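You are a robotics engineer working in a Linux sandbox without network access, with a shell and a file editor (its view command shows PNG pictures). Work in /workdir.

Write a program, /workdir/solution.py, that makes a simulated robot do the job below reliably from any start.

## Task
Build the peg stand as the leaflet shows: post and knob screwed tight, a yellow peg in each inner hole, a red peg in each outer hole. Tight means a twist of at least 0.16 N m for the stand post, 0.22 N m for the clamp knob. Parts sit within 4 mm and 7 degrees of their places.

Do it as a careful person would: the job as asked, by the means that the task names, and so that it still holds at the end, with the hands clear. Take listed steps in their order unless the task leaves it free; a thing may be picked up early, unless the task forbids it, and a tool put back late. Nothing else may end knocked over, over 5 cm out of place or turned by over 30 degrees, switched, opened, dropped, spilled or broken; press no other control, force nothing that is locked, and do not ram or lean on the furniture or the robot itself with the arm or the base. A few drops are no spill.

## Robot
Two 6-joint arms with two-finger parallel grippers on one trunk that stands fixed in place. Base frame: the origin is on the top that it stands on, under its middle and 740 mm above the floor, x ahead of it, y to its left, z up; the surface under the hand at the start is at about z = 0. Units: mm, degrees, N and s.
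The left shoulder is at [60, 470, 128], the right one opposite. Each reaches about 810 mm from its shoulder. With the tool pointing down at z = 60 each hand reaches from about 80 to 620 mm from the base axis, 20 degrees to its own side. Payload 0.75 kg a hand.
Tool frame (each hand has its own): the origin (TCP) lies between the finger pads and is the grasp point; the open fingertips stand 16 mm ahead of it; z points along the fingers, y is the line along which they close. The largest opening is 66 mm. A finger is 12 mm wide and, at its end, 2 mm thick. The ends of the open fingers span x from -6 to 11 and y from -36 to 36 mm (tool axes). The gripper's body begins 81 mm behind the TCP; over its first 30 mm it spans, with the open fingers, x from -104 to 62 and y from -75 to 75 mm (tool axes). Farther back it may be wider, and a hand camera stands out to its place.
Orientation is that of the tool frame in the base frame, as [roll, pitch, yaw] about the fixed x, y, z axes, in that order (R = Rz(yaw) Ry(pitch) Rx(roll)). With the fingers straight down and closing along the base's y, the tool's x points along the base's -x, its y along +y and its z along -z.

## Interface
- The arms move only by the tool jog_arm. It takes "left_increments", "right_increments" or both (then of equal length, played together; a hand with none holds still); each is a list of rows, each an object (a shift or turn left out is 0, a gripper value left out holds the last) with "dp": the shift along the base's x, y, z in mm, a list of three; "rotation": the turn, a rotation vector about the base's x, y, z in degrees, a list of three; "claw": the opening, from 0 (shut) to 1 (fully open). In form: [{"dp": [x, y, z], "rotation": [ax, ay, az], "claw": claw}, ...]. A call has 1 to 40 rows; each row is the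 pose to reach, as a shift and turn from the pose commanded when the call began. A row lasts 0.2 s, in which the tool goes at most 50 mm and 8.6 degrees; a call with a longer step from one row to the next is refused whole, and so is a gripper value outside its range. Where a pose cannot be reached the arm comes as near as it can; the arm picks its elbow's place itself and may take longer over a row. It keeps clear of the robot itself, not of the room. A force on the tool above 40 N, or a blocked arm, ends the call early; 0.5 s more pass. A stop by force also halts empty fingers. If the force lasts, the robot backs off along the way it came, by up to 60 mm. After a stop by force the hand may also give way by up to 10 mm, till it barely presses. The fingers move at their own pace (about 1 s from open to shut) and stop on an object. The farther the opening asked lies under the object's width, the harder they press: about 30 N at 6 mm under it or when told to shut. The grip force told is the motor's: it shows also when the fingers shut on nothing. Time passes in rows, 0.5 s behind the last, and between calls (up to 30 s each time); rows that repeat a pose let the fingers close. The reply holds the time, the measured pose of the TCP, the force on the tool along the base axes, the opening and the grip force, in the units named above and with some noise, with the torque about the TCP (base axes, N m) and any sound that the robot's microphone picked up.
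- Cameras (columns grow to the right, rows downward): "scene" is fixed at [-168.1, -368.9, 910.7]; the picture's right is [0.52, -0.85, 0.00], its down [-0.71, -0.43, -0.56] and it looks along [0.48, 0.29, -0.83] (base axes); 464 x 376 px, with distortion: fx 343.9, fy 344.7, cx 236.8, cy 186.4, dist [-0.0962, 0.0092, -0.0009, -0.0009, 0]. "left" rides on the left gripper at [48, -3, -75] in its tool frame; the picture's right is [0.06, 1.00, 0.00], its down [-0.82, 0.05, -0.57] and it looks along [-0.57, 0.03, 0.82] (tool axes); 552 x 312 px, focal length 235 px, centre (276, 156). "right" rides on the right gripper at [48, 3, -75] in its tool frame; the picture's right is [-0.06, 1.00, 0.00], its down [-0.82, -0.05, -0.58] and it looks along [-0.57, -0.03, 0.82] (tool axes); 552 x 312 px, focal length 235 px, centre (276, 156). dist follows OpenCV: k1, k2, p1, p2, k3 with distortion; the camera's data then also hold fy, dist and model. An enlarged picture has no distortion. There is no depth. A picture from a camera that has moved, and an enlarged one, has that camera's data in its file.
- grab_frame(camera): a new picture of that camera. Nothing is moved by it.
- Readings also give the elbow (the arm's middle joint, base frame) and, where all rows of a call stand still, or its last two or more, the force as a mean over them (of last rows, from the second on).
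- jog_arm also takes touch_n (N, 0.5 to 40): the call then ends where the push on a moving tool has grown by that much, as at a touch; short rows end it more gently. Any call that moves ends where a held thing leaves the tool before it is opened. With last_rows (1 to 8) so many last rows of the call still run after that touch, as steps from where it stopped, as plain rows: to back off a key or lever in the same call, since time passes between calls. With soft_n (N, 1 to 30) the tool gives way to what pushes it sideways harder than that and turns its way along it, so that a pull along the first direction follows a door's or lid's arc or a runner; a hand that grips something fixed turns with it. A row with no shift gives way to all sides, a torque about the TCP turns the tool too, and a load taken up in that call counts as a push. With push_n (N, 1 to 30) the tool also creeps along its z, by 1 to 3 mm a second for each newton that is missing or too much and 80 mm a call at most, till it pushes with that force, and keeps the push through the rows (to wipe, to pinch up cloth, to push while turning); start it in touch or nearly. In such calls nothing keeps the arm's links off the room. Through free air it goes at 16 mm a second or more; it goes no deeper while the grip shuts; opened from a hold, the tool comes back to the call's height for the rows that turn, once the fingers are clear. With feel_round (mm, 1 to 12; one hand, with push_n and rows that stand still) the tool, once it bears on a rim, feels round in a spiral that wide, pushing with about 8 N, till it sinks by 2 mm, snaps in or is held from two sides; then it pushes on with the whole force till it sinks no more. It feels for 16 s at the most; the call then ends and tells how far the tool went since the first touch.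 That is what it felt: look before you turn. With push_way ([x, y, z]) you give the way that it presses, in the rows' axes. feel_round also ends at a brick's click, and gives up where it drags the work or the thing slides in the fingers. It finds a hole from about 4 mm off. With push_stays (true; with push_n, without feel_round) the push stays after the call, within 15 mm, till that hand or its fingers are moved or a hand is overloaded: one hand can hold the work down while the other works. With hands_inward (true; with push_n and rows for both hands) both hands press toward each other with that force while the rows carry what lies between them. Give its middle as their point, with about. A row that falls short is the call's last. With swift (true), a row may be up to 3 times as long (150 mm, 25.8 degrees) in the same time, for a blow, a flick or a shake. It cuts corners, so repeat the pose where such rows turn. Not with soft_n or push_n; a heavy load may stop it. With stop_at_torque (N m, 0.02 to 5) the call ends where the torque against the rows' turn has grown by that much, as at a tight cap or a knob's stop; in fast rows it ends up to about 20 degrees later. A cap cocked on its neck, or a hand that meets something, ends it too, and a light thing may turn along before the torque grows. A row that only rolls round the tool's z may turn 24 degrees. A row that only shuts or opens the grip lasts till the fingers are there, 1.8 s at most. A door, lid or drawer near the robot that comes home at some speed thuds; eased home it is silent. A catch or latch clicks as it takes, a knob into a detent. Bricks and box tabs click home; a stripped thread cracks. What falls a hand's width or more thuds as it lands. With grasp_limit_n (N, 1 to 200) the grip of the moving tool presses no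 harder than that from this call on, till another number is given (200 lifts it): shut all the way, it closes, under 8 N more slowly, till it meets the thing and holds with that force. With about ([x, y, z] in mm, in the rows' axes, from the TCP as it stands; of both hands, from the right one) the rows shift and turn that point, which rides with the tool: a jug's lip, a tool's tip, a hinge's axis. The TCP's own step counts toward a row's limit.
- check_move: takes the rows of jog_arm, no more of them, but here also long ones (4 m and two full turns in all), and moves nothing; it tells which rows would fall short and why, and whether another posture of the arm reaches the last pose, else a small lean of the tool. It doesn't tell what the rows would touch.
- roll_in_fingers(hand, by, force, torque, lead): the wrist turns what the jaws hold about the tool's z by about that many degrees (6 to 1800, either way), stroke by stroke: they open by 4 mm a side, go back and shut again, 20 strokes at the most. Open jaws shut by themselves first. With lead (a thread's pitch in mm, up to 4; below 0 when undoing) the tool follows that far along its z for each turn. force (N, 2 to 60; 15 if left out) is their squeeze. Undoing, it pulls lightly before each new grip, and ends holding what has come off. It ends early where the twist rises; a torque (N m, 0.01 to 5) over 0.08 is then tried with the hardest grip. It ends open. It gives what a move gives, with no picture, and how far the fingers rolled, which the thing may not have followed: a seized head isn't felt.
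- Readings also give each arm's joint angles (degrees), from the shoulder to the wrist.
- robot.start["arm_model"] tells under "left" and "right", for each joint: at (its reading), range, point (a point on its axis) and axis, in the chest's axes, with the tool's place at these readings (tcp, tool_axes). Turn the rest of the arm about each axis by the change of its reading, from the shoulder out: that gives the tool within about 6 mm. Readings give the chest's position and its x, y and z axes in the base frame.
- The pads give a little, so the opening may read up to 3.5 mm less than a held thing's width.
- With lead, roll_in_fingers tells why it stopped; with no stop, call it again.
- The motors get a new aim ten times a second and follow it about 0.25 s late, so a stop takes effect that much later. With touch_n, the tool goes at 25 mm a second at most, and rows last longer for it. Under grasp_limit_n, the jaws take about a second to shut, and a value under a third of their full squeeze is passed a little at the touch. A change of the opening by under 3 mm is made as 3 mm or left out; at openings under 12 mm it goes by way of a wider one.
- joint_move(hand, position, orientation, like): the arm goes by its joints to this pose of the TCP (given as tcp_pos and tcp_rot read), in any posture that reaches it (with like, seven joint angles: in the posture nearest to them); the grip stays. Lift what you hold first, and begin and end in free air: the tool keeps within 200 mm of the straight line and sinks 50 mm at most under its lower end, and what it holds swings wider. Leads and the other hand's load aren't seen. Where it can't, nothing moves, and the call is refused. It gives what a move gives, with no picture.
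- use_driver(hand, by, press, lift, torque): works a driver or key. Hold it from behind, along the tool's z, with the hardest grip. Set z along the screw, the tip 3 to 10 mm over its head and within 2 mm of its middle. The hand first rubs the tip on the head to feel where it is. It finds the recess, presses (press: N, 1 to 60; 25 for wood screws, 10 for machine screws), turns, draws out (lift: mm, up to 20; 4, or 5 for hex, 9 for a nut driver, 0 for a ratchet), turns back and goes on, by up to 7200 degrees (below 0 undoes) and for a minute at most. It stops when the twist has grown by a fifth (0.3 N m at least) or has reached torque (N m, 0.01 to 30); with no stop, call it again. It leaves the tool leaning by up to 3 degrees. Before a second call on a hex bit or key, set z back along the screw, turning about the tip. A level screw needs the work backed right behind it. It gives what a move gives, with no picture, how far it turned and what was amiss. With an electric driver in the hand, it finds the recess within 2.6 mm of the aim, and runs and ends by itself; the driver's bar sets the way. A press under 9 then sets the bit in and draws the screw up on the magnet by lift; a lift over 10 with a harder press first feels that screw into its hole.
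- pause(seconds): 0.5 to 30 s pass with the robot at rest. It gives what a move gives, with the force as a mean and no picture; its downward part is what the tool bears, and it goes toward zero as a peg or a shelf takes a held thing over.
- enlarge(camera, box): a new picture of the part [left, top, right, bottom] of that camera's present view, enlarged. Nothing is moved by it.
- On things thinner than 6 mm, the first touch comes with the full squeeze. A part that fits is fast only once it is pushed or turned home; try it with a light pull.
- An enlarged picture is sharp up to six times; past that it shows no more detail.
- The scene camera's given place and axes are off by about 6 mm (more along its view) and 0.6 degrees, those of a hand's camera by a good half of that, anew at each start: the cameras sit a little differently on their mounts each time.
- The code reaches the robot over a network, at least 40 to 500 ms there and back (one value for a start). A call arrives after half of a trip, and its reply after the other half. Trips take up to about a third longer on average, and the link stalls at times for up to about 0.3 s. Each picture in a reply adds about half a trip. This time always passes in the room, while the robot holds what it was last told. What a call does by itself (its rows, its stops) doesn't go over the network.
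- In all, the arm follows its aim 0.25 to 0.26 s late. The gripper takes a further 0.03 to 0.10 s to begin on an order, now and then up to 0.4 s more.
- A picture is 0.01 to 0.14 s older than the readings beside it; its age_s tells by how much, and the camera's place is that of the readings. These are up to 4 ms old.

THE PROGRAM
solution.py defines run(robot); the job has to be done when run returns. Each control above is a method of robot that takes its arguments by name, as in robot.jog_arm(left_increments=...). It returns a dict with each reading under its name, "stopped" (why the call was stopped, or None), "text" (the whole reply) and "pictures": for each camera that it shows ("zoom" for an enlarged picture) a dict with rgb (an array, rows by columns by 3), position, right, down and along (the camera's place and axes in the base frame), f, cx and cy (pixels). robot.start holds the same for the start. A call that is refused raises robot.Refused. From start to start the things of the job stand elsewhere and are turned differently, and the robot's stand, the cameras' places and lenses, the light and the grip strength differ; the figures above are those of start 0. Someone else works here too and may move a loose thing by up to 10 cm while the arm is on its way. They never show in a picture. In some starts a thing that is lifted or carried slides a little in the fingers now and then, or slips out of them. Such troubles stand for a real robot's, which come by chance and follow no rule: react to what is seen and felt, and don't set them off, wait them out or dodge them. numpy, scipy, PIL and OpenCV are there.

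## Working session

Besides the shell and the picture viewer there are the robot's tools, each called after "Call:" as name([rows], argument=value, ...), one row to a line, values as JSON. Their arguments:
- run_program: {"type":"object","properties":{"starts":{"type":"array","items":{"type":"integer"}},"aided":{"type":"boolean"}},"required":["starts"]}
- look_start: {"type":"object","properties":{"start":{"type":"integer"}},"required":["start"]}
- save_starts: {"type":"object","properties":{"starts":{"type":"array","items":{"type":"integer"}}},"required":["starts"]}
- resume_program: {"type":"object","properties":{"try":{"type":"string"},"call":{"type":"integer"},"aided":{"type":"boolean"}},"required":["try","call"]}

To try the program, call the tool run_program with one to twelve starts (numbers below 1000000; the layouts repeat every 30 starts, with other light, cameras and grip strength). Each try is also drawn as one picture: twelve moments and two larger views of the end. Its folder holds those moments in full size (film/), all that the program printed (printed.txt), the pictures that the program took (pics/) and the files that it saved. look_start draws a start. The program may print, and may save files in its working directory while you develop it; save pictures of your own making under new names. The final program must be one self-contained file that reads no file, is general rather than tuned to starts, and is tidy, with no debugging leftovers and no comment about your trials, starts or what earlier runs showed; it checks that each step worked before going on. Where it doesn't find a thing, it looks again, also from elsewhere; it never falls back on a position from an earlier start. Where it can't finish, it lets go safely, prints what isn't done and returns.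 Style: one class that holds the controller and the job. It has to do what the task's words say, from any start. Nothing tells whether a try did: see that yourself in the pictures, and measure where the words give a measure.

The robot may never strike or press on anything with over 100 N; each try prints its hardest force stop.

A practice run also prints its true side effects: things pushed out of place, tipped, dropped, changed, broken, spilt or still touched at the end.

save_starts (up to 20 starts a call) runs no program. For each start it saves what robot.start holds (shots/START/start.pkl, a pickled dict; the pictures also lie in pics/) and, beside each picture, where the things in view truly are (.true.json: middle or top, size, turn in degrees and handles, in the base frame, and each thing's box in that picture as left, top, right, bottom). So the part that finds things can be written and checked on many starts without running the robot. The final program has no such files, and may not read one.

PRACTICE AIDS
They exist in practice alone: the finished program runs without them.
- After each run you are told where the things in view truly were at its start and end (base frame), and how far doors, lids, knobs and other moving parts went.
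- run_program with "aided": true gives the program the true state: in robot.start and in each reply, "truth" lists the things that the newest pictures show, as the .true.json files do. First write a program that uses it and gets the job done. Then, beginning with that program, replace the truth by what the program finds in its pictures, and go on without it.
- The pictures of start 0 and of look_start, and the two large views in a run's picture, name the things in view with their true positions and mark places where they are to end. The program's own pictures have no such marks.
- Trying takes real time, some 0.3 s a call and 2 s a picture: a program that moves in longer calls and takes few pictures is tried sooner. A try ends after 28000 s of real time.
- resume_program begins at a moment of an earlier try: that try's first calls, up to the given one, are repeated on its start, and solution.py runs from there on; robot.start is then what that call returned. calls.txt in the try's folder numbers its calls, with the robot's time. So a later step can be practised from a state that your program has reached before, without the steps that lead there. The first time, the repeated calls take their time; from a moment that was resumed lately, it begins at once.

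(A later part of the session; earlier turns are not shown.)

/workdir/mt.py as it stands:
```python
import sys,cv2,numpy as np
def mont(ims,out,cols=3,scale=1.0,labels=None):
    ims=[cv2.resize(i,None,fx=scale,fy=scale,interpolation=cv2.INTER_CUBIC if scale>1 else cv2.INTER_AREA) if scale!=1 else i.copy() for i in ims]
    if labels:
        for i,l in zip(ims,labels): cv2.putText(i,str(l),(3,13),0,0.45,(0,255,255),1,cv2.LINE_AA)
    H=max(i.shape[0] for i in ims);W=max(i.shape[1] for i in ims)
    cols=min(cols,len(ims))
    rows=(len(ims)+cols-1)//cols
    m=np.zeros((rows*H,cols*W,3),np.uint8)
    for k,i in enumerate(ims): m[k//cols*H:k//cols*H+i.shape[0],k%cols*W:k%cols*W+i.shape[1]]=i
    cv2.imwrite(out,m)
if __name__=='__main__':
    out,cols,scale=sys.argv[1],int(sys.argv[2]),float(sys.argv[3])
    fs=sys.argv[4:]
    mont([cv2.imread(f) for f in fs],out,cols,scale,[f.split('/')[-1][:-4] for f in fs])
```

```bash
cd /workdir; sed -n 1,75p runs/048_start197/log.txt | cut -c1-220
```

```text
[4 5s]    travel l park [  7.8 -24.2 100.   -0.  104.3   7.8] calls 1 miss 10.3 cpu 0.0
[5 10s]    travel r look_down [ 36.7 -15.7  89.5  17.5  92.5 129.5] calls 1 miss 11.1 cpu 0.0
[6 10s]   see r f235 chi 3 rightF:87 rightF:86 mat [87, 81, 81]
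[7 10s]   see r f392 chi 1 rightF:87 rightF:88 mat [87, 70, 76]
[8 13s]    travel r look_down [ 32.7  17.7  48.7  11.2  95.4 155.1] calls 1 miss 9.4 cpu 0.0
[9 13s]   see r f392 chi 2 rightF:87 rightF:87 mat [79, 80]
[10 15s]    travel r look_down [ 38.4  24.1  46.2  20.9  83.4 144.7] calls 1 miss 9.8 cpu 0.0
[11 15s]   see r f392 chi 0 rightF:84 rightF:89 mat [66]
[12 17s]    travel r look_down [ 58.1  19.1  46.9  17.4 100.  136.9] calls 1 miss 9.9 cpu 0.0
[13 17s]   see r f392 chi 3 rightF:87 rightF:88 mat [42, 69, 85]
[14 22s]    travel r park [  7.7 -26.2  92.9   1.5 115.2   7.2] calls 1 miss 7.6 cpu 0.1
[15 26s]    travel l look_down [ -47.1  -11.1   84.8  -14.8   89.8 -139.2] calls 1 miss 6.5 cpu 0.0
[16 26s]   see l f235 chi 4 foot:85 leftF:87 leftF:86 mat [84, 85, 80]
[17 26s]   see l f392 chi 1 foot:86 leftF:88 leftF:86 mat [84, 88]
[18 29s]    travel l look_down [ -35.3   13.3   54.5  -11.1   92.4 -155.6] calls 1 miss 25.6 cpu 0.0
[19 29s]   see l f392 chi 3 foot:75 leftF:86 leftF:86 mat [82, 69]
[20 32s]    travel l look_down [ -16.1   10.    57.    -7.2  105.  -150.9] calls 1 miss 14.7 cpu 0.0
[21 32s]   see l f392 chi 0 leftF:88 leftF:87 mat [84, 71, 67]
[22 35s]    travel l look_down [ -12.3  -42.6  107.1  -18.5  100.4 -135.5] calls 1 miss 6.6 cpu 0.0
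[23 35s]   see l f392 chi 0 leftF:87 leftF:88 mat [85, 88, 76]
[24 40s]    travel l park [  8.3 -24.2  99.9  -1.7 105.   10.3] calls 1 miss 10.6 cpu 0.0
[27 40s]   see s f604 chi 8 foot:79 mat [73, 85, 73, 75]
[27 40s]   see s f865 chi 5 foot:78 mat [82, 83, 78]
[27 40s] checkpoint 01 call 27
[27 40s]   yaws foot -115.0 post -45.0 hub -173.0 knob -91.0
[27 40s] STEP slide_stand ('left', 438)
[28 62s]    jaws l 66 -> 66.0 0.1
[29 67s]    travel l approach [-66.7  21.   84.3  -1.7  75.1 -35.9] calls 1 miss 7.1 cpu 0.1
[30 67s]   see l f370 chi 5 foot:85 post:84 leftF:88 leftF:88 mat [87]
[31 69s]    jaws l 29.2 -> 29.0 0.1
[32 70s]    glide l [  2.    0.4 -33.7] err [ 0.5  3.5 -1.4] [ 0.2 -0.1 -0.3] F [-0.2 -1.3  2.9] 
[33 70s]   see l f285 chi 6 foot:84 post:81 leftF:87 leftF:84 mat []
[34 73s]    glide l [ -0.4  -2.7 -18.6] err [-0.3 -0.3 -0.3] [0.1 0.  0.2] F [ 1.7 -0.8  3.3] 
[35 74s]    jaws l 0 -> 7.3 32.9
[36 77s]    glide l [34.1 53.6  2. ] err [-10.8  -8.1  -1.9] [-0.5  0.7 -1.6] F [  0.2 -16.2  -7.5] push
[37 78s]    glide l [10.8  8.1  1.9] err [ 5.8  7.  -1.9] [0.8 0.2 0.4] F [ 1.6 -4.6 -9.1] push
[38 79s]    glide l [-5.8 -7.   1.9] err [ 0.2  1.2 -1.6] [ 0.1  0.1 -0.1] F [  1.3   1.2 -12.1] push
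[39 80s]    glide l [0. 0. 0.] err [-4.6 -2.6 -0.2] [-0.2  0.4 -0.8] F [-2.3  1.2 -4.9] 
[40 83s]    jaws l 66 -> 66.0 0.0
[41 85s]    glide l [ 0.3 -0.1 55. ] err [7.  3.7 0.6] [ 0.  -0.3  1.4] F [-0.2 -1.1 -4.3] 
[42 85s]   see s f457 chi 32 foot:79 post:84 hub:83 knob:85 y1:81 y2:82 y3:83 y4:79 r1:84 r2:81 r3:82 r4:80 arm1:84 arm3:76 arm4:83 mat [84, 82, 81, 84, 82]
[43 85s]   see l f358 chi 12 foot:86 post:76 leftF:86 leftF:87 mat []
[43 85s] checkpoint 02 call 43
[43 85s]   yaws foot -114.0 post -130.0 hub -175.0 knob -91.0
[43 85s] STEP fit_part ('post',)
[43 85s] PICK post left cost 0.0 w 22 T [-6.3  0.  78.4] tilt 50
[44 88s]    jaws l 38.0 -> 38.1 0.1
[46 93s]    travel l pick [-57.4  39.9  66.9   7.9  35.7 -19.7] calls 2 miss 10.5 cpu 0.1
[47 93s]   see l f277 chi 19 post:87 hub:84 knob:86 leftF:87 leftF:88 mat [80]
[47 93s]      post true [411. -67.  22.] tilt 88 yaw -130 err [3.7 5.2 1.8] dtilt 0.1
[48 95s]    glide l [ 16.4 -17.2 -31.8] err [ 0.7 -0.2 -0.2] [-0.1  0.1  0.2] F [-6.4 11.6  1.7] 
[49 95s]   see l f235 chi 2 post:88 knob:87 leftF:87 leftF:89 mat [83]
[49 95s]      post true [411. -67.  22.] tilt 88 yaw -130 err [4.4 4.6 0.5] dtilt 0.4
[50 97s]    glide l [  8.9  -9.  -16.7] err [ 0.3 -0.2  0.5] [ 0.2 -0.1 -0.4] F [-8.1 12.9  0.8] 
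[51 98s]    jaws l 0 -> 20.7 33.1
[52 101s]   <jog_arm> stopped in row 8 (left hand): the held thing left the tool; the commanded pose is now the measured one stopped in row 8 (left hand): the held thing left the tool; the commanded pose is now the measu
[52 101s]    glide l [ 0.  0. 60.] err [  0.6   0.7 -13.3] [0.1 0.4 0.4] F [ 6.1 -9.9  1.6] 
[53 101s]    jaws l 0 -> 0.0 25.8
[53 101s] TROUBLE the post is not where it was ['fit_part', 'pick', 'pick', 'check_hold', 'lose']
[54 101s]   see s f460 chi 8 foot:81 hub:80 knob:86 y1:79 y2:81 y3:83 y4:77 r1:83 r2:84 r3:81 r4:81 arm1:86 arm3:78 mat [83, 81, 87, 84, 84]
[55 101s]   see s f1770 chi 31 foot:81 arm3:87 mat [87, 82]
[55 101s] checkpoint 03 call 55
[55 101s]   yaws foot -114.0 post -130.0 hub -175.0 knob -91.0
[55 101s] STEP seek ('post', array([  54.5, -139.3]))
[58 112s]    travel l park [  8.2 -24.4 100.2  -2.1 104.7   9.9] calls 3 miss 4.3 cpu 0.1
[59 117s]    travel r look_down [ 41.1  23.5  39.7  13.4 100.1 149.1] calls 1 miss 39.4 cpu 0.1
[60 117s]   see r f392 chi 14 foot:75 hub:88 knob:86 y2:78 r1:82 r3:85 rightF:88 rightF:87 mat [83, 79, 86]
[60 117s] checkpoint 04 call 60
[60 117s]   yaws foot -114.0 post -130.0 hub -175.0 knob -91.0
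[60 117s] STEP fit_part ('post',)
[60 117s] PICK post right cost 0.0 w 22 T [ -7.    0.  136.5] tilt 90
[61 119s]    jaws r 38.0 -> 38.1 0.1
[63 129s]    travel r pick [ 48.2  45.9  46.3   3.1  93.1 -88.7] calls 2 miss 21.8 cpu 0.1
[64 129s]   see r f315 chi 9 foot:76 post:84 rightF:86 rightF:82 mat [66]
[64 129s]      post true [413. -69.  22.] tilt 88 yaw -130 err [ 1.6  4.2 -3.9] dtilt -0.5
```

```bash
cd /workdir; ls runs/048_start197/film; python mt.py v/m.png 3 1.0 runs/048_start197/film/0[0-2]* runs/048_start195/film/0[0-2]* runs/048_start185/film/0[0-2]*
```

```text
00_0s.png
01_67s.png
02_119s.png
03_193s.png
04_301s.png
05_465s.png
06_638s.png
07_833s.png
08_1031s.png
09_1272s.png
10_1573s.png
11_1902s.png
```

```bash
cd /workdir; for s in 197 195 185; do echo == $s; grep -n -E "see s |STEP" runs/048_start$s/log.txt | cut -c1-190 | head -32; done; sed -n 1,87p src/h_job.py; sed -n 330,360p src/g_job.py
```

```text
== 197
22:[27 40s]   see s f604 chi 8 foot:79 mat [73, 85, 73, 75]
23:[27 40s]   see s f865 chi 5 foot:78 mat [82, 83, 78]
26:[27 40s] STEP slide_stand ('left', 438)
41:[42 85s]   see s f457 chi 32 foot:79 post:84 hub:83 knob:85 y1:81 y2:82 y3:83 y4:79 r1:84 r2:81 r3:82 r4:80 arm1:84 arm3:76 arm4:83 mat [84, 82, 81, 84, 82]
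45:[43 85s] STEP fit_part ('post',)
60:[54 101s]   see s f460 chi 8 foot:81 hub:80 knob:86 y1:79 y2:81 y3:83 y4:77 r1:83 r2:84 r3:81 r4:81 arm1:86 arm3:78 mat [83, 81, 87, 84, 84]
61:[55 101s]   see s f1770 chi 31 foot:81 arm3:87 mat [87, 82]
64:[55 101s] STEP seek ('post', array([  54.5, -139.3]))
70:[60 117s] STEP fit_part ('post',)
119:[98 175s] STEP screw ('post',)
183:[160 287s] STEP fit_part ('hub',)
268:[218 367s] STEP fit_part ('arm',)
318:[253 424s] STEP fit_part ('arm',)
370:[292 492s] STEP fit_part ('arm',)
424:[331 554s] STEP fit_part ('arm',)
474:[366 608s] STEP fit_part ('knob',)
520:[397 658s] STEP screw ('knob',)
620:[487 845s] STEP slide_stand ('right', 480)
636:[506 880s]   see s f460 chi 20 foot:77 hub:78 knob:84 y2:75 y3:43 y4:42 r2:46 r3:32 r4:40 arm1:84 arm2:83 arm3:84 arm4:87 post:87 mat [64, 62, 20, 68, 62]
640:[507 880s] STEP fit_part ('yellow',)
648:[514 896s]   see s f457 chi 112 foot:80 hub:79 knob:82 y1:79 y2:81 y3:48 y4:78 r1:20 r2:78 r3:81 r4:78 arm1:86 arm2:82 arm3:84 arm4:86 post:86 mat [62, 36, 18, 69, 69]
649:[515 896s]   see s f944 chi 30 foot:79 hub:76 knob:83 y2:72 y3:34 r1:23 r2:79 r3:73 arm1:74 arm2:88 arm3:86 arm4:89 post:89 mat [74, 39, 22, 43, 36]
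652:[515 896s] STEP fit_part ('yellow',)
703:[546 943s] STEP fit_part ('yellow',)
731:[568 986s]   see s f454 chi 4 foot:79 hub:76 knob:72 y3:51 arm2:82 arm3:84 post:87 mat [62, 21]
732:[569 986s]   see s f944 chi 7 foot:71 hub:79 knob:80 y3:31 arm2:86 arm3:86 post:89 mat [71, 34, 19, 35]
735:[569 986s] STEP fit_part ('yellow',)
772:[592 1025s] STEP fit_part ('yellow',)
832:[636 1096s] STEP press_home ('yellow 2',)
856:[654 1133s] STEP fit_part ('yellow',)
865:[661 1152s]   see s f454 chi 10 foot:79 hub:78 knob:84 y1:74 y2:75 y4:76 arm1:85 arm2:77 arm3:82 arm4:88 post:88 mat [61, 38, 23]
866:[662 1152s]   see s f950 chi 19 foot:81 hub:78 knob:84 y1:82 y2:82 y4:82 arm1:73 arm2:87 arm3:85 arm4:89 post:88 mat [74, 38, 21]
== 195
22:[27 40s]   see s f1244 chi 1 foot:73 mat [83, 64, 72]
23:[27 40s]   see s f924 chi 2 foot:64 mat [80, 80, 77]
26:[27 40s] STEP slide_stand ('left', 438)
51:[43 91s] STEP slide_stand ('left', 438)
67:[60 121s]   see s f728 chi 8 foot:72 hub:85 y4:85 arm1:86 arm2:87 arm3:84 arm4:82 mat [86, 78, 86]
71:[61 121s] STEP fit_part ('post',)
115:[94 170s] STEP screw ('post',)
181:[159 299s] STEP fit_part ('hub',)
229:[190 353s] STEP fit_part ('arm',)
281:[226 411s] STEP fit_part ('arm',)
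329:[259 466s] STEP fit_part ('arm',)
376:[295 528s] STEP fit_part ('arm',)
424:[328 583s] STEP fit_part ('knob',)
432:[333 595s]   see s f725 chi 5 foot:67 post:88 y2:81 y4:83 arm1:87 mat [84, 67, 79]
433:[334 595s]   see s f1168 chi 18 foot:77 post:89 y2:74 y4:79 r2:83 arm1:87 mat [78, 85, 88]
436:[334 595s] STEP seek ('knob', array([  44.6, -262. ]))
441:[336 600s] STEP fit_part ('knob',)
487:[366 647s] STEP screw ('knob',)
591:[461 846s] STEP slide_stand ('right', 480)
607:[481 884s]   see s f725 chi 17 hub:76 y4:73 r4:67 arm1:80 arm3:86 arm4:88 knob:83 mat [34, 28, 20]
611:[482 884s] STEP fit_part ('yellow',)
619:[488 897s]   see s f745 chi 13 hub:72 y4:71 r4:69 arm1:84 arm2:76 arm3:86 arm4:88 knob:81 mat [39, 30, 27]
620:[489 897s]   see s f1263 chi 11 hub:78 y4:62 r4:62 arm1:87 arm2:80 arm3:88 arm4:89 knob:83 mat [50, 70]
623:[489 897s] STEP seek ('yellow 2', array([ -58.5, -340.4]))
628:[492 908s] STEP fit_part ('yellow',)
678:[523 958s] STEP press_home ('yellow 2',)
702:[542 999s] STEP fit_part ('yellow',)
710:[548 1009s]   see s f747 chi 7 hub:77 y4:73 r4:75 arm1:87 arm2:80 arm3:85 arm4:88 knob:82 y2:78 mat [42, 31, 30]
711:[549 1009s]   see s f1271 chi 15 hub:78 y4:63 r4:68 arm1:88 arm2:80 arm3:88 arm4:89 knob:82 y2:86 mat [66, 69]
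714:[549 1009s] STEP seek ('yellow 1', array([ -56.3, -236.4]))
719:[552 1020s] STEP fit_part ('yellow',)
728:[559 1031s]   see s f748 chi 3 hub:72 r4:65 arm1:83 arm2:77 arm3:85 arm4:87 knob:82 y2:76 mat [42, 32, 33]
== 185
22:[27 38s]   see s f583 chi 2 foot:78 mat [70, 87, 73, 74]
23:[27 38s]   see s f874 chi 8 foot:72 mat [80, 87, 85]
26:[27 38s] STEP slide_stand ('left', 438)
42:[43 81s]   see s f437 chi 14 foot:77 post:83 hub:80 knob:85 y1:72 r2:72 arm2:67 arm3:70 arm4:79 mat [83, 81, 80]
46:[44 81s] STEP fit_part ('post',)
91:[79 130s] STEP screw ('post',)
160:[147 252s] STEP fit_part ('hub',)
211:[181 304s] STEP fit_part ('arm',)
262:[217 356s] STEP fit_part ('arm',)
316:[261 423s] STEP fit_part ('arm',)
363:[298 479s] STEP fit_part ('arm',)
410:[332 529s] STEP fit_part ('knob',)
453:[363 582s] STEP screw ('knob',)
558:[459 782s] STEP slide_stand ('right', 480)
574:[476 808s]   see s f437 chi 16 foot:78 post:82 hub:82 knob:83 y2:76 y3:77 y4:75 r1:80 r2:79 r3:76 r4:79 arm1:78 arm2:72 arm3:83 arm4:84 mat [81, 86, 85, 81, 83]
578:[477 808s] STEP fit_part ('yellow',)
628:[509 860s] STEP press_home ('yellow 2',)
652:[532 911s] STEP fit_part ('yellow',)
709:[575 988s] STEP fit_part ('yellow',)
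760:[611 1050s] STEP press_home ('yellow 1',)
784:[629 1080s] STEP fit_part ('yellow',)
835:[665 1143s] STEP fit_part ('red',)
882:[699 1200s] STEP fit_part ('red',)
901:[716 1236s]   see s f440 chi 16 foot:80 post:80 hub:72 knob:83 y1:79 y2:77 y3:79 r3:71 r4:75 arm1:74 arm2:75 arm4:79 mat [82, 87, 87, 84]
902:[717 1236s]   see s f891 chi 20 foot:76 post:87 hub:83 knob:81 y1:83 y2:84 y3:80 r3:66 arm1:87 arm2:83 arm4:87 mat [85, 86, 87]
905:[717 1236s] STEP fit_part ('red',)
909:[720 1245s]   see s f440 chi 9 foot:77 post:83 knob:82 y1:79 y2:78 y3:79 r3:77 r4:77 arm1:77 arm2:88 arm4:81 mat [80, 87, 87, 85]
910:[721 1245s]   see s f896 chi 22 foot:77 post:87 hub:80 knob:80 y1:84 y2:84 y3:82 r3:68 arm1:87 arm2:87 arm4:87 mat [84, 85, 87, 75]
913:[721 1245s] STEP fit_part ('red',)
916:[723 1253s]   see s f440 chi 5 foot:76 post:78 knob:82 y1:79 y2:77 y3:79 r3:77 r4:77 arm1:75 arm2:87 arm4:81 mat [80, 87, 87, 85]
917:[724 1253s]   see s f896 chi 20 foot:77 post:87 hub:80 knob:80 y1:84 y2:84 y3:81 r3:69 arm1:87 arm2:87 arm4:87 mat [84, 84, 87, 76]
920:[724 1253s] STEP put_aside ('right',)

    # ------------------------------------------------------------ finding the parts

    def look_down(self, hand, spot):
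        """A picture of a spot on the table (in the mat's frame) from as steeply above as the hand can get."""
        point = carry(self.mat, [*spot, 20])
        self.travel(hand, self.viewpoint(hand, [point], (400, 440), lambda way: (np.arccos(-way[:, 2]) / (14 * DEG)) ** 2))
        if not self.arms[hand].oriented:
            wide = self.picture(hand)
            self.arms[hand].oriented = self.see_fingers(wide)
            self.orient(wide, 90, 9)
            self.match(wide)
        lens = self.lenses[hand]
        corners = sight_lines(lens, lens.size * [[0.2, 0], [0.8, 0.6]]) * 400
        view = self.picture(hand, carry(self.at(hand + " camera"), corners), 0)
        self.match(view)
        return view

    def overlook(self, *areas):
        """Pictures from the fixed camera of areas (x from, x to, y from, y to) in the mat's frame."""
        views = [self.picture("scene", carry(self.mat, block(*area, 0, 40))) for area in areas]
        for view in views:
            self.match(view)
        return views

    def see_mat(self, moved):
        """Sees where the mat, which may have been dragged along, lies now."""
        loosen(self.world, "mat", spread((moved, moved, 0), (0, 0, moved / 8)), self.mat)
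        self.overlook((-230, 200, -430, 430))

    def recognise(self, views, names=PARTS):
        """Seeks the missing parts in pictures: first those that fit well, then those that fit less well."""
        for view in views:
            colour_maps(view)
        for least in (0.66, 0.54):
            absent = set()
            for name in [name for name in names if name not in self.parts]:
                kind = PARTS[name]
                known = [(part.model, self.at(other, "mat")) for other, part in self.parts.items()]
                found = None if kind in absent else find_part(views, kind, known, least)
                if found is None:
                    absent.add(kind)
                    continue
                part = self.parts[name] = put(self.world, name, "mat", found.T, np.zeros(6), SHAPES[kind])
                self.world.cov[part.at, part.at] = 3 * found.cov
                loosen(self.world, name, spread(1.5, 0.7))

    def survey(self):
        """Finds the mat, and then the parts, with both hands above the height of a standing post."""
        view = self.picture("scene")
        self.table = self.mat = find_mat(view, view.told, pose([380, 0, 0]), 200, np.arange(-30, 31) * DEG)
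        put(self.world, "mat", None, self.mat, spread((20, 20, 0.3), (0.05, 0.05, 1.5)))
        for hand, arm in self.arms.items():
            raised = arm.q.copy()
            while chain(hand, raised)[0][2, 3] < CANOPY + 40 and raised[1] > JOINT_RANGE[1, 0]:
                raised[1] -= DEG
            self.swing(hand, raised)
        self.floor, views = CANOPY, []
        try:
            for hand in reversed(HANDS):
                self.park(other_hand(hand))
                views += [self.look_down(hand, spot) for spot in SPOTS[hand]]
                self.recognise(views, ["foot"])
            self.park("left")
            self.orient(self.picture("scene", carry(self.mat, MAT.corners), 30), 60, 2)
            self.recognise(views + self.overlook((-230, 200, -430, 10), (-230, 200, -10, 430)))
            self.table = self.mat
            for name in PARTS:
                if name not in self.parts:
                    self.seek(name, (-150, 170) if PARTS[name] == "arm" else (0, -150), views)
        finally:
            self.floor = 0.0

    def seek(self, name, near, views=()):
        """Looks for a part from more and more places, the nearest to a spot (in the mat's frame) first."""
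        views = list(views)
        for spot in [near, *sorted(SEARCH, key=lambda spot: norm(np.subtract(spot, near)))]:
            hand = min(HANDS, key=lambda h: norm(carry(self.mat, [*spot, 0]) - SHOULDER[h]))
            self.park(other_hand(hand))
            try:
                views.append(self.look_down(hand, spot))
            except Trouble:
                continue
            self.recognise(views[-6:])
            if name in self.parts:
                return
        raise Trouble(f"cannot find the {name}")
        return max(0, (ground(1.02 * corners) - corners[:, 2]).max())

    def family(self, name):
        """A part and all that it carries."""
        return [name] + [child for other, part in self.parts.items() if part.parent == name for child in self.family(other)]

    def look(self, hand, name, rivals=()):
        return self.match(self.picture(hand, carry(self.at(name), self.parts[name].model.corners), 15), name, rivals)

    def viewpoint(self, hand, points, distances, wish):
        """A free posture from which the camera sees the points; wish gives a cost for each direction of sight."""
        arm, obstacles, load, other = self.arms[hand], self.obstacles(hand), self.load(hand), self.arms[other_hand(hand)]
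        eyes = np.mean(points, 0) - np.multiply.outer(distances, ATTITUDES @ CLEAR_SIGHT)
        q = reach(arm, pose(eyes - ATTITUDES @ arm.mount[:3, 3], ATTITUDES))
        cost = awkwardness(q) + sweep(np.nan_to_num(q) - arm.q) / 900 + wish(ATTITUDES @ CLEAR_SIGHT)[:, None]
        cost += 0.4 * np.arange(len(distances))[:, None, None]
        likely = cost.min(-1) < cost.min() + 8
        screens = [(other.model.body, self.at(other.hand)), (FOREARM_BODY, link_poses(other.hand, other.q)[1])]
        screens += [(self.parts[name].model, self.at(name)) for name in self.seated]
        for point in points:
            entry = np.array([ray_entry(model.planes, carry(inverse(T), point), carry(inverse(T), eyes[likely]))
                              for model, T in screens])
            cost[likely] += 8 / len(points) * ((entry > 0.08) & (entry < 1)).any(0)[:, None]
        cost[~likely] += 8
        for index in cheapest(cost, 400):
            if self.room(hand, q[index], obstacles, load=load) >= TRAVEL_ROOM:
                return q[index]
        raise Trouble(f"no viewpoint for the {hand} hand")
```

```bash
cd /workdir; sed -n 620,640p runs/048_start197/log.txt | cut -c1-200; echo; sed -n 591,611p runs/048_start195/log.txt | cut -c1-200; echo;  sed -n 883,945p runs/048_start185/log.txt | cut -c1-200; grep -n "def find_mat" -A32 src/f_find.py
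```

```text
[487 845s] STEP slide_stand ('right', 480)
[488 847s]    jaws r 66 -> 65.8 0.0
[492 860s]    travel r approach [49.6 36.3 78.6 67.2 62.1 75.3] calls 4 miss 3.3 cpu 0.6
[493 860s]   see r f309 chi 5 foot:85 post:83 rightF:82 rightF:89 mat [88]
[494 862s]    jaws r 44 -> 43.8 0.1
[495 864s]    glide r [-15.6  24.8 -19.1] err [ 0.5  0.  -0. ] [ 0.1  0.3 -0.2] F [-7.4 -9.4  1.9] 
[496 864s]   see r f267 chi 2 foot:86 post:81 rightF:86 rightF:87 mat [89]
[497 866s]    glide r [ -9.2  14.6 -10.6] err [ 0.7  0.7 -0.7] [-0.1 -0.1 -0.2] F [ -5.5 -10.    1.2] 
[498 868s]    jaws r 0 -> 20.7 32.9
[499 872s]    glide r [ -24.8 -104.9    2. ] err [-0.   6.3 -1.7] [ 0.6 -0.5 -0.3] F [10.1 23.3 -9.4] push
[500 873s]    glide r [ 0.  -6.3  1.7] err [ 0.   5.5 -2. ] [ 0.4 -0.5 -0.3] F [  8.5  21.7 -11.6] push
[501 874s]    glide r [-0.  -5.5  2. ] err [-0.5  4.7 -2. ] [ 0.3 -0.5 -0.3] F [ 9.6 23.3 -9.6] push
[502 876s]    glide r [ 0.5 -4.7  2. ] err [-0.5  4.7 -2. ] [ 0.3 -0.5 -0.3] F [ 8.3 21.9 -8.5] push
[503 877s]    glide r [0. 0. 0.] err [ 0.  -0.1 -0.2] [-0. -0.  0.] F [ 2.  -0.8  1.5] 
[504 878s]    jaws r 66 -> 66.0 0.1
[505 880s]    glide r [ 22.7 -40.5  29.5] err [ 0.4 -1.5 -2.5] [-0.1  0.2  0.2] F [ 6.1  7.9 -3.3] 
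[506 880s]   see s f460 chi 20 foot:77 hub:78 knob:84 y2:75 y3:43 y4:42 r2:46 r3:32 r4:40 arm1:84 arm2:83 arm3:84 arm4:87 post:87 mat [64, 62, 20, 68, 62]
[507 880s]   see r f296 chi 4 foot:87 post:75 rightF:88 rightF:88 mat [11]
[507 880s] checkpoint 14 call 507
[507 880s]   yaws foot -115.0 post -125.0 hub -147.0 knob -177.0
[507 880s] STEP fit_part ('yellow',)

[461 846s] STEP slide_stand ('right', 480)
[462 847s]    jaws r 66 -> 66.0 0.1
[467 862s]    travel r approach [48.9 37.3 76.7 65.1 58.9 81.3] calls 5 miss 4.2 cpu 0.2
[468 862s]   see r f308 chi 3 foot:82 post:89 rightF:84 rightF:88 mat [88]
[469 864s]    jaws r 44 -> 43.9 0.1
[470 866s]    glide r [-12.6  27.  -20.9] err [ 0.5 -1.  -2.1] [ 0.   0.1 -0. ] F [-6.4 -9.9  0.7] 
[471 866s]   see r f252 chi 1 foot:82 post:81 rightF:83 rightF:86 mat [87]
[472 868s]    glide r [-7.6 16.7 -8.5] err [-0.   0.3 -0.1] [ 0.  -0.3 -0.1] F [-8.2 -9.9  1.5] 
[473 869s]    jaws r 0 -> 20.5 32.5
[474 875s]    glide r [  -6.  -161.3    2. ] err [-9.8 10.2 -1.9] [ 0.4 -0.3  1.3] F [ 6.5 20.7 -8.6] push
[475 876s]    glide r [  9.8 -10.2   1.9] err [-10.    8.7  -2. ] [ 0.1 -0.1  1.4] F [  1.7  19.5 -11.8] push
[476 877s]    glide r [10.  -8.7  2. ] err [-10.    8.7  -2. ] [ 0.1 -0.1  1.4] F [  2.3  22.5 -10.4] push
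[477 879s]    glide r [10.  -8.7  2. ] err [-9.7  6.7 -1.9] [-0.  -0.1  1.5] F [ 4.2 22.9 -9.7] push
[478 880s]    glide r [0. 0. 0.] err [ 0.1 -0.4  0.1] [ 0.  -0.  -0.1] F [ 0.5 -3.2  1.9] 
[479 882s]    jaws r 66 -> 66.0 0.1
[480 884s]    glide r [ 19.5 -42.1  29.5] err [-0.1 -0.6 -0.3] [-0.2 -0.1  0.1] F [ 6.5  5.9 -3.8] 
[481 884s]   see s f725 chi 17 hub:76 y4:73 r4:67 arm1:80 arm3:86 arm4:88 knob:83 mat [34, 28, 20]
[482 884s]   see r f304 chi 3 foot:83 post:70 rightF:87 rightF:88 mat []
[482 884s] checkpoint 15 call 482
[482 884s]   yaws foot -31.0 post 13.0 hub 124.0 knob 47.0
[482 884s] STEP fit_part ('yellow',)

[699 1200s] PICK red 3 right cost 0.2 w 25 T [-0.  -1.5 81. ] tilt 0
[702 1212s]    travel l park [  8.5 -25.1 101.1  -2.  103.5  11.1] calls 3 miss 3.2 cpu 0.1
[703 1212s]    jaws r 41.0 -> 41.4 0.2
[706 1219s]    travel r pick [ 63.6 -12.2 119.3   2.4  72.9 160.1] calls 3 miss 4.9 cpu 0.1
[707 1219s]   see r f771 chi 3 r3:84 rightF:78 rightF:88 mat [10, 69, 84]
[707 1219s]      red 3 true [ 176. -207.   46.] tilt 0 yaw -94 err [ 4.   0.5 -0.5] dtilt 0.6
[708 1222s]    glide r [  0.7   2.7 -36. ] err [1.  0.2 0.7] [-0.  -0.2 -0.1] F [1.5 0.8 2.9] 
[709 1222s]   see r f611 chi 3 r3:83 r4:78 rightF:86 rightF:89 mat [9, 83, 67]
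[709 1222s]      red 3 true [ 176. -207.   46.] tilt 0 yaw -94 err [ 3.6  0.  -0.8] dtilt 1.0
[710 1224s]    glide r [ -1.   -0.8 -20.6] err [ 0.  -0.2 -0.1] [ 0.1 -0.   0.1] F [0.7 0.6 2. ] 
[711 1225s]    jaws r 0 -> 23.6 33.5
[712 1227s]    glide r [ 0.  0. 60.] err [ 0.9 -0.5  0.2] [ 0.1  0.2 -0.3] F [ 0.1  0.5 -4.8] 
[713 1227s]   see r f516 chi 3 r3:81 r4:84 rightF:88 rightF:89 mat [32, 83, 87]
[713 1227s]      red 3 true [ 177. -207.  106.] tilt 0 yaw -94 err [ 4.1  0.5 -0.4] dtilt 0.6
[713 1227s]   picked, slip [-0.  -0.1 -0.5] [-1.6 -0.  -0.9]
[713 1227s] TROUBLE no way to change the grip on the red 3 ['fit_part', 'regrip', 'change_of_grip']
[714 1234s]    jaws r 0 -> 23.6 32.9
[715 1236s]    glide r [ 0.  0. 36.] err [ 0.4  0.3 -0.3] [-0.  -0.  -0.1] F [-0.7 -0.1 -4.7] 
[716 1236s]   see s f440 chi 16 foot:80 post:80 hub:72 knob:83 y1:79 y2:77 y3:79 r3:71 r4:75 arm1:74 arm2:75 arm4:79 mat [82, 87, 87, 84]
[717 1236s]   see s f891 chi 20 foot:76 post:87 hub:83 knob:81 y1:83 y2:84 y3:80 r3:66 arm1:87 arm2:83 arm4:87 mat [85, 86, 87]
[717 1236s] checkpoint 20 call 717
[717 1236s]   yaws foot 49.0 post -112.0 hub 97.0 knob 69.0
[717 1236s] STEP fit_part ('red',)
[717 1236s] TROUBLE no way to change the grip on the red 3 ['fit_part', 'regrip', 'change_of_grip']
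[718 1244s]    jaws r 0 -> 23.6 33.0
[719 1245s]    glide r [ 0.  0. 36.] err [ 0.2 -0.4  0.6] [ 0.1 -0.  -0.1] F [-1.7  0.2 -3.9] 
[720 1245s]   see s f440 chi 9 foot:77 post:83 knob:82 y1:79 y2:78 y3:79 r3:77 r4:77 arm1:77 arm2:88 arm4:81 mat [80, 87, 87, 85]
[721 1245s]   see s f896 chi 22 foot:77 post:87 hub:80 knob:80 y1:84 y2:84 y3:82 r3:68 arm1:87 arm2:87 arm4:87 mat [84, 85, 87, 75]
[721 1245s] checkpoint 21 call 721
[721 1245s]   yaws foot 49.0 post -112.0 hub 97.0 knob 69.0
[721 1245s] STEP fit_part ('red',)
[721 1245s] TROUBLE no way to change the grip on the red 3 ['fit_part', 'regrip', 'change_of_grip']
[722 1253s]    jaws r 0 -> 23.6 33.1
[723 1253s]   see s f440 chi 5 foot:76 post:78 knob:82 y1:79 y2:77 y3:79 r3:77 r4:77 arm1:75 arm2:87 arm4:81 mat [80, 87, 87, 85]
[724 1253s]   see s f896 chi 20 foot:77 post:87 hub:80 knob:80 y1:84 y2:84 y3:81 r3:69 arm1:87 arm2:87 arm4:87 mat [84, 84, 87, 76]
[724 1253s] checkpoint 22 call 724
[724 1253s]   yaws foot 49.0 post -112.0 hub 97.0 knob 69.0
[724 1253s] STEP put_aside ('right',)
[724 1253s] TROUBLE no room to put the red 3 down ['put_aside']
[725 1256s]    jaws r 0 -> 23.6 33.5
[726 1256s]   see s f440 chi 5 foot:76 post:80 knob:83 y1:78 y2:77 y3:79 r3:75 r4:77 arm1:76 arm2:87 arm4:82 mat [80, 87, 87, 85]
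[727 1256s]   see s f896 chi 20 foot:78 post:87 hub:81 knob:81 y1:84 y2:84 y3:81 r3:69 arm1:86 arm2:86 arm4:87 mat [84, 85, 87, 76]
[727 1256s] checkpoint 23 call 727
[727 1256s]   yaws foot 49.0 post -112.0 hub 97.0 knob 69.0
[727 1256s] STEP put_aside ('right',)
[732 1264s] REFUSED joint_move it found no way there; nothing moved [ 28.7 -22.    0.  131.4 -87.7 -13.4 146.8] [ 396.4 -235.6  273.1]
[734 1271s]    travel r put_aside [ 18.4  -2.1 141.5 -63.2 -36.6 103.2] calls 7 miss 11.3 cpu 0.3
[734 1271s] PUT DOWN right [ 120.6 -194.7   16.1] [-45.1 -51.4 114.8]
[735 1273s]    glide r [ -0.4   1.9 -53.1] err [-1.1  2.9  0.1] [0.  0.2 0.4] F [ 2.1 -0.7  3.7] push
[736 1274s]    glide r [  1.1  -2.9 -10.6] err [-0.5  1.9  0.7] [0.5 0.2 0.3] F [2.2 0.7 4.1] push
[737 1275s]    jaws r 41.0 -> 40.4 0.0
[738 1277s]    glide r [-27.8 -41.6  23. ] err [-0.1  2.1  0.6] [-0.  -0.1  0.4] F [ 4.   2.7 -3.7] 
[738 1277s] checkpoint 24 call 738
[738 1277s]   yaws foot 49.0 post -112.0 hub 97.0 knob 69.0
[738 1277s] STEP seek ('red 3', array([ 105., -225.]))
[743 1284s]    travel r look_down [ 24.6   0.7  72.2  17.8  93.8 135.7] calls 5 miss 8.8 cpu 0.1
[744 1284s]   see r f392 chi 9 foot:78 post:89 rightF:83 rightF:86 mat [83, 75, 80]
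[744 1284s] checkpoint 25 call 744
[744 1284s]   yaws foot 49.0 post -112.0 hub 97.0 knob 69.0
[744 1284s] STEP fit_part ('red',)
[744 1284s] PICK red 3 right cost 0.0 w 25 T [-10.6   0.   71.4] tilt 80
[745 1288s]    jaws r 41.0 -> 40.4 0.2
[749 1302s]    travel r pick [  45.     8.8  107.1    6.1   58.  -144.6] calls 4 miss 2.8 cpu 0.2
21:def find_mat(view, C, guess, reach, turns):
22-    """The pose, near the guess, at which the mat's outline and fittings best match the greenness of a picture."""
23-    green = np.log((view.rgb[..., 1] + 20) / (view.rgb[..., 0] + 20))
24-    step, half, best = 5.0, MAT_SIZE + 40, (-np.inf, guess)
25-    for yaw in turns:
26-        M = guess @ spin(Z, yaw)
27-        pixels = grid_on(view, inverse(C) @ shifted(M, MAT_TOP * Z), half + reach, step)
28-        valid = ((pixels > 0) & (pixels < view.size - 1)).all(-1) * (sample(view.rgb, pixels).max(-1) > 45).astype(np.float32)
29-        seen = local_contrast(sample(green, pixels), valid, 5).clip(-0.1, 0.1)
30-        eye = carry(inverse(M), C[:3, 3])
31-        expected = np.zeros((2 * half / step).astype(int) + 1, np.float32)
32-        for model in (MAT, *RAILS, *RACKS):
33-            cast = eye + (model.corners - eye) * (MAT_TOP - eye[2]) / (model.corners[:, 2:] - eye[2])
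34-            fill_outline(expected, (cast[:, 1::-1] + half[::-1]) / step, 1.0 if model is MAT else -0.5)
35-        score = cv2.matchTemplate(seen, local_contrast(expected, np.ones_like(expected), 5), cv2.TM_CCORR)
36-        cell = np.unravel_index(score.argmax(), score.shape)
37-        if score[cell] > best[0]:
38-            best = score[cell], M @ pose([*(np.array(cell) * step - reach), 0])
39-    return best[1]
40-
41-
42-STEP, FIELD = 3.0, np.array([390.0, 600.0])  # the grid on which parts are sought, in the mat's frame
43-COLOURS = ("white", "green", "red", "yellow")
44-COLOUR = {"foot": "green", "post": "white", "hub": "green", "knob": "green", "red": "red", "yellow": "yellow", "arm": "white"}
45-LYING, OVER = hinge(Y, 90 * DEG), hinge(X, 180 * DEG)
46-# The ways in which each part can rest: its axes, the height at which its outline is, and its period in degrees.
47-RESTS = {"foot": [(EYE, 24, 1)], "post": [(LYING, 21, 360), (EYE, 207, 1)],
48-         "hub": [(EYE, 24, 90), (OVER, 34, 90), (LYING @ hinge(Z, 45 * DEG), 34, 360)],
49-         "knob": [(EYE, 16, 1), (OVER, 26, 1), (hinge(Y, 115 * DEG), 26, 360)],
50-         "arm": [(hinge(X, k * DEG), 28, 360) for k in (0, 45, 90, 180, -90, -45)],
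51-         **{colour: [(EYE, 76, 1), (hinge(Y, 85 * DEG), 17, 360)] for colour in ("red", "yellow")}}
52-
53-
```

```bash
cd /workdir; cat src/c_vision.py
```

```text
# ---------------------------------------------------------------- pictures and edges

def make_view(picture):
    R = np.c_[picture["right"], picture["down"], picture["along"]].astype(float)
    u, _, vt = np.linalg.svd(R)
    rgb = cv2.GaussianBlur(np.asarray(picture["rgb"], np.float32), (0, 0), 0.8)
    return Record(rgb=rgb, f=float(picture["f"]), centre=np.array([picture["cx"], picture["cy"]]) - 0.5,
                  size=np.array(rgb.shape[1::-1]), told=pose(picture["position"], u @ vt))


def project(view, points):
    """Pixels of points given in the camera's frame."""
    return points[..., :2] / np.maximum(points[..., 2:], 1e-3) * view.f + view.centre


def sight_lines(view, pixels):
    pixels = np.asarray(pixels, float)
    return np.concatenate([(pixels - view.centre) / view.f, np.ones(pixels.shape[:-1] + (1,))], -1)


def sample(image, pixels):
    flat = np.asarray(pixels, np.float32).reshape(len(pixels), -1, 2)
    values = cv2.remap(image, flat, None, cv2.INTER_LINEAR, borderMode=cv2.BORDER_REPLICATE)
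    return values.reshape(pixels.shape[:-1] + image.shape[2:])


def contour_lines(model, eye):
    """Points and directions along the lines where the turned surfaces curve out of sight."""
    points, ways = [], []
    off_axis = math.hypot(eye[0], eye[1])
    for (r0, z0), (r1, z1) in model.drums:
        radius = r0 + (r1 - r0) * (eye[2] - z0) / (z1 - z0)
        if abs(radius) >= off_axis:
            continue
        for side in (-1, 1):
            a = bearing(eye) + side * math.acos(radius / off_axis)
            p0, p1 = (np.array([r * math.cos(a), r * math.sin(a), z]) for r, z in ((r0, z0), (r1, z1)))
            count = max(1, int(norm(p1 - p0)))
            points.append(p0 + np.outer((np.arange(count) + 0.5) / count, p1 - p0))
            ways.append(np.tile(unit(p1 - p0), (count, 1)))
    return points, ways


def visible_edges(view, model, T, screens=(), most=260):
    """The edge points of a model at T (in the camera's frame) that no (planes, pose) of screens hides."""
    eye = inverse(T)[:3, 3]
    points, ways = contour_lines(model, eye)
    points, ways = np.vstack([model.points, *points]), np.vstack([model.ways, *ways])
    seen = carry(T, points)
    pixels = project(view, seen)
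    along = project(view, seen + 0.1 * ways @ T[:3, :3].T) - pixels
    stretch = np.linalg.norm(along, axis=1) * 10
    keep = (seen[:, 2] > 15) & (pixels > 3).all(1) & (pixels < view.size - 4).all(1)
    keep &= stretch > 0.15 * view.f / np.maximum(seen[:, 2], 1)
    length = np.cumsum(np.where(keep, stretch, 0))
    keep &= np.diff(length // max(2.5, length[-1] / (2 * most)), prepend=0) > 0
    index = np.flatnonzero(keep)
    if len(index):
        index = index[ray_entry(model.planes, eye, points[index], 0.25) > 1]
    normals = unit(along[index][:, ::-1] * [1, -1])
    whole = len(index)
    for planes, S in screens:
        if len(index):
            to_screen = inverse(S)
            free = ray_entry(planes, to_screen[:3, 3], carry(to_screen, seen[index]), -0.6) > 1 - 2.0 / seen[index, 2]
            index, normals = index[free], normals[free]
    if len(index) < 6:
        return None
    scale = view.f / seen[index, 2]
    aside = normals * np.maximum(1.5, 0.6 * scale)[:, None]
    covered = [np.isfinite(ray_entry(model.planes, eye, carry(inverse(T), sight_lines(view, pixels[index] + s * aside))))
               for s in (-1, 1)]
    normals[covered[1] & ~covered[0]] *= -1
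    return Record(points=points[index], pixels=pixels[index], normals=normals, outer=covered[0] != covered[1],
                  scale=scale, share=len(index) / whole, slack=model.slack,
                  tint=np.outer(np.hypot(*points[index, :2].T) > STEEL_RADIUS, model.tint))


def edge_strength(edges, step, level):
    """How much a colour step across each edge point looks like the part's edge (0 to 1)."""
    change = step / (level + 25)
    grey = change.mean(-1, keepdims=True)
    size = np.sqrt(grey[..., 0] ** 2 + 2 * ((change - grey) ** 2).sum(-1))
    wrong_way = edges.outer[:, None] & (np.einsum("nkc,nc->nk", change, edges.tint) > 0.15 * size)
    return size, size ** 2 / (size ** 2 + 0.05 ** 2) * np.where(wrong_way, 0.25, 1.0)


def trace_edges(view, edges, reach, slide=(0, 0)):
    """Looks across each edge point for up to three colour steps within reach (pixels)."""
    offsets = np.arange(-reach - 3, reach + 4)
    tangents = edges.normals[:, ::-1] * [1, -1]
    base = edges.pixels + slide
    grid = (base[:, None, None] + offsets[:, None, None] * edges.normals[:, None, None]
            + np.array([-1.5, 0, 1.5])[:, None] * tangents[:, None, None])
    line = sample(view.rgb, grid).mean(2)
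    step = line[:, 2:] - line[:, :-2]
    size, strength = edge_strength(edges, step, ndimage.uniform_filter1d(line, 7, axis=1)[:, 1:-1])
    raw = np.linalg.norm(step, axis=-1)
    left, mid, right = raw[:, :-2], raw[:, 1:-1], raw[:, 2:]
    place = offsets[2:-2] + np.clip(0.5 * (left - right) / np.minimum(left - 2 * mid + right, -1e-6), -0.6, 0.6)
    strength = np.where((mid >= left) & (mid > right), strength[:, 1:-1], 0)
    best = np.argsort(-strength * (1 + size[:, 1:-1]) / (1 + (place / reach) ** 2), axis=1)[:, :3]
    edges.found = (base * edges.normals).sum(1)[:, None] + np.take_along_axis(place, best, 1)
    edges.weight = np.take_along_axis(strength, best, 1)


def best_slide(view, edge_sets, covariance):
    """The shift in the picture, within its likely range, at which the edges fit best."""
    reach = np.clip(3 * np.sqrt(np.diag(covariance)), 3, 70)
    stride = max(1.0, reach.max() / 20)
    shifts = np.stack(np.meshgrid(*(np.arange(-r, r + 0.1, stride) for r in reach)), -1).reshape(-1, 2)
    soft = cv2.GaussianBlur(view.rgb, (0, 0), 0.6 * stride + 0.4)
    score, count = 0, 0
    for edges in edge_sets:
        every = slice(None, None, 1 + len(edges.pixels) * len(edge_sets) // 160)
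        few = Record(outer=edges.outer[every], tint=edges.tint[every])
        grid = edges.pixels[every, None] + shifts
        aside = edges.normals[every, None] * (0.7 * stride + 0.8)
        beyond, within = sample(soft, grid + aside), sample(soft, grid - aside)
        size = edge_strength(few, beyond - within, (beyond + within) / 2)
        gain = size[1] * size[0] / (size[0] + 0.12) * np.where(few.outer, 1.0, 0.6)[:, None]
        score, count = score + gain.sum(0), count + len(gain)
    distance = np.einsum("ni,ij,nj->n", shifts, np.linalg.inv(covariance + np.eye(2)), shifts)
    return shifts[np.argmax(score / count * np.exp(-distance / 60))]


def edge_equations(view, edges, T, blur):
    """Normal equations for a small motion of the part in the camera's frame, and the share of edges that fit.

    The outline may look a little wider or narrower all round than it is."""
    seen = carry(T, edges.points)
    miss = edges.found - (project(view, seen) * edges.normals).sum(1)[:, None]
    width = np.hypot(blur, 0.2 * edges.scale)
    odds = edges.weight * np.exp(-0.5 * (miss / width[:, None]) ** 2)
    trust = odds.sum(1) / (odds.sum(1) + 0.12)
    miss = (odds * miss).sum(1) / (odds.sum(1) + 1e-9)
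    push = np.c_[edges.normals, -(edges.normals * seen[:, :2]).sum(1) / seen[:, 2]] * (view.f / seen[:, 2:])
    rows = np.c_[push, np.cross(seen, push), miss, edges.outer]
    weight = trust * min(0.5, 16 / len(miss)) / ((0.5 * blur) ** 2 + (edges.slack * edges.scale) ** 2)
    edges.trust, edges.miss = trust, miss
    sums = (rows.T * weight) @ rows
    sums -= np.outer(sums[7], sums[7]) / (sums[7, 7] + (0.35 + 0.06 * edges.scale.mean()) ** -2)
    return sums[:6, :6], sums[:6, 6], float(trust.mean())
```

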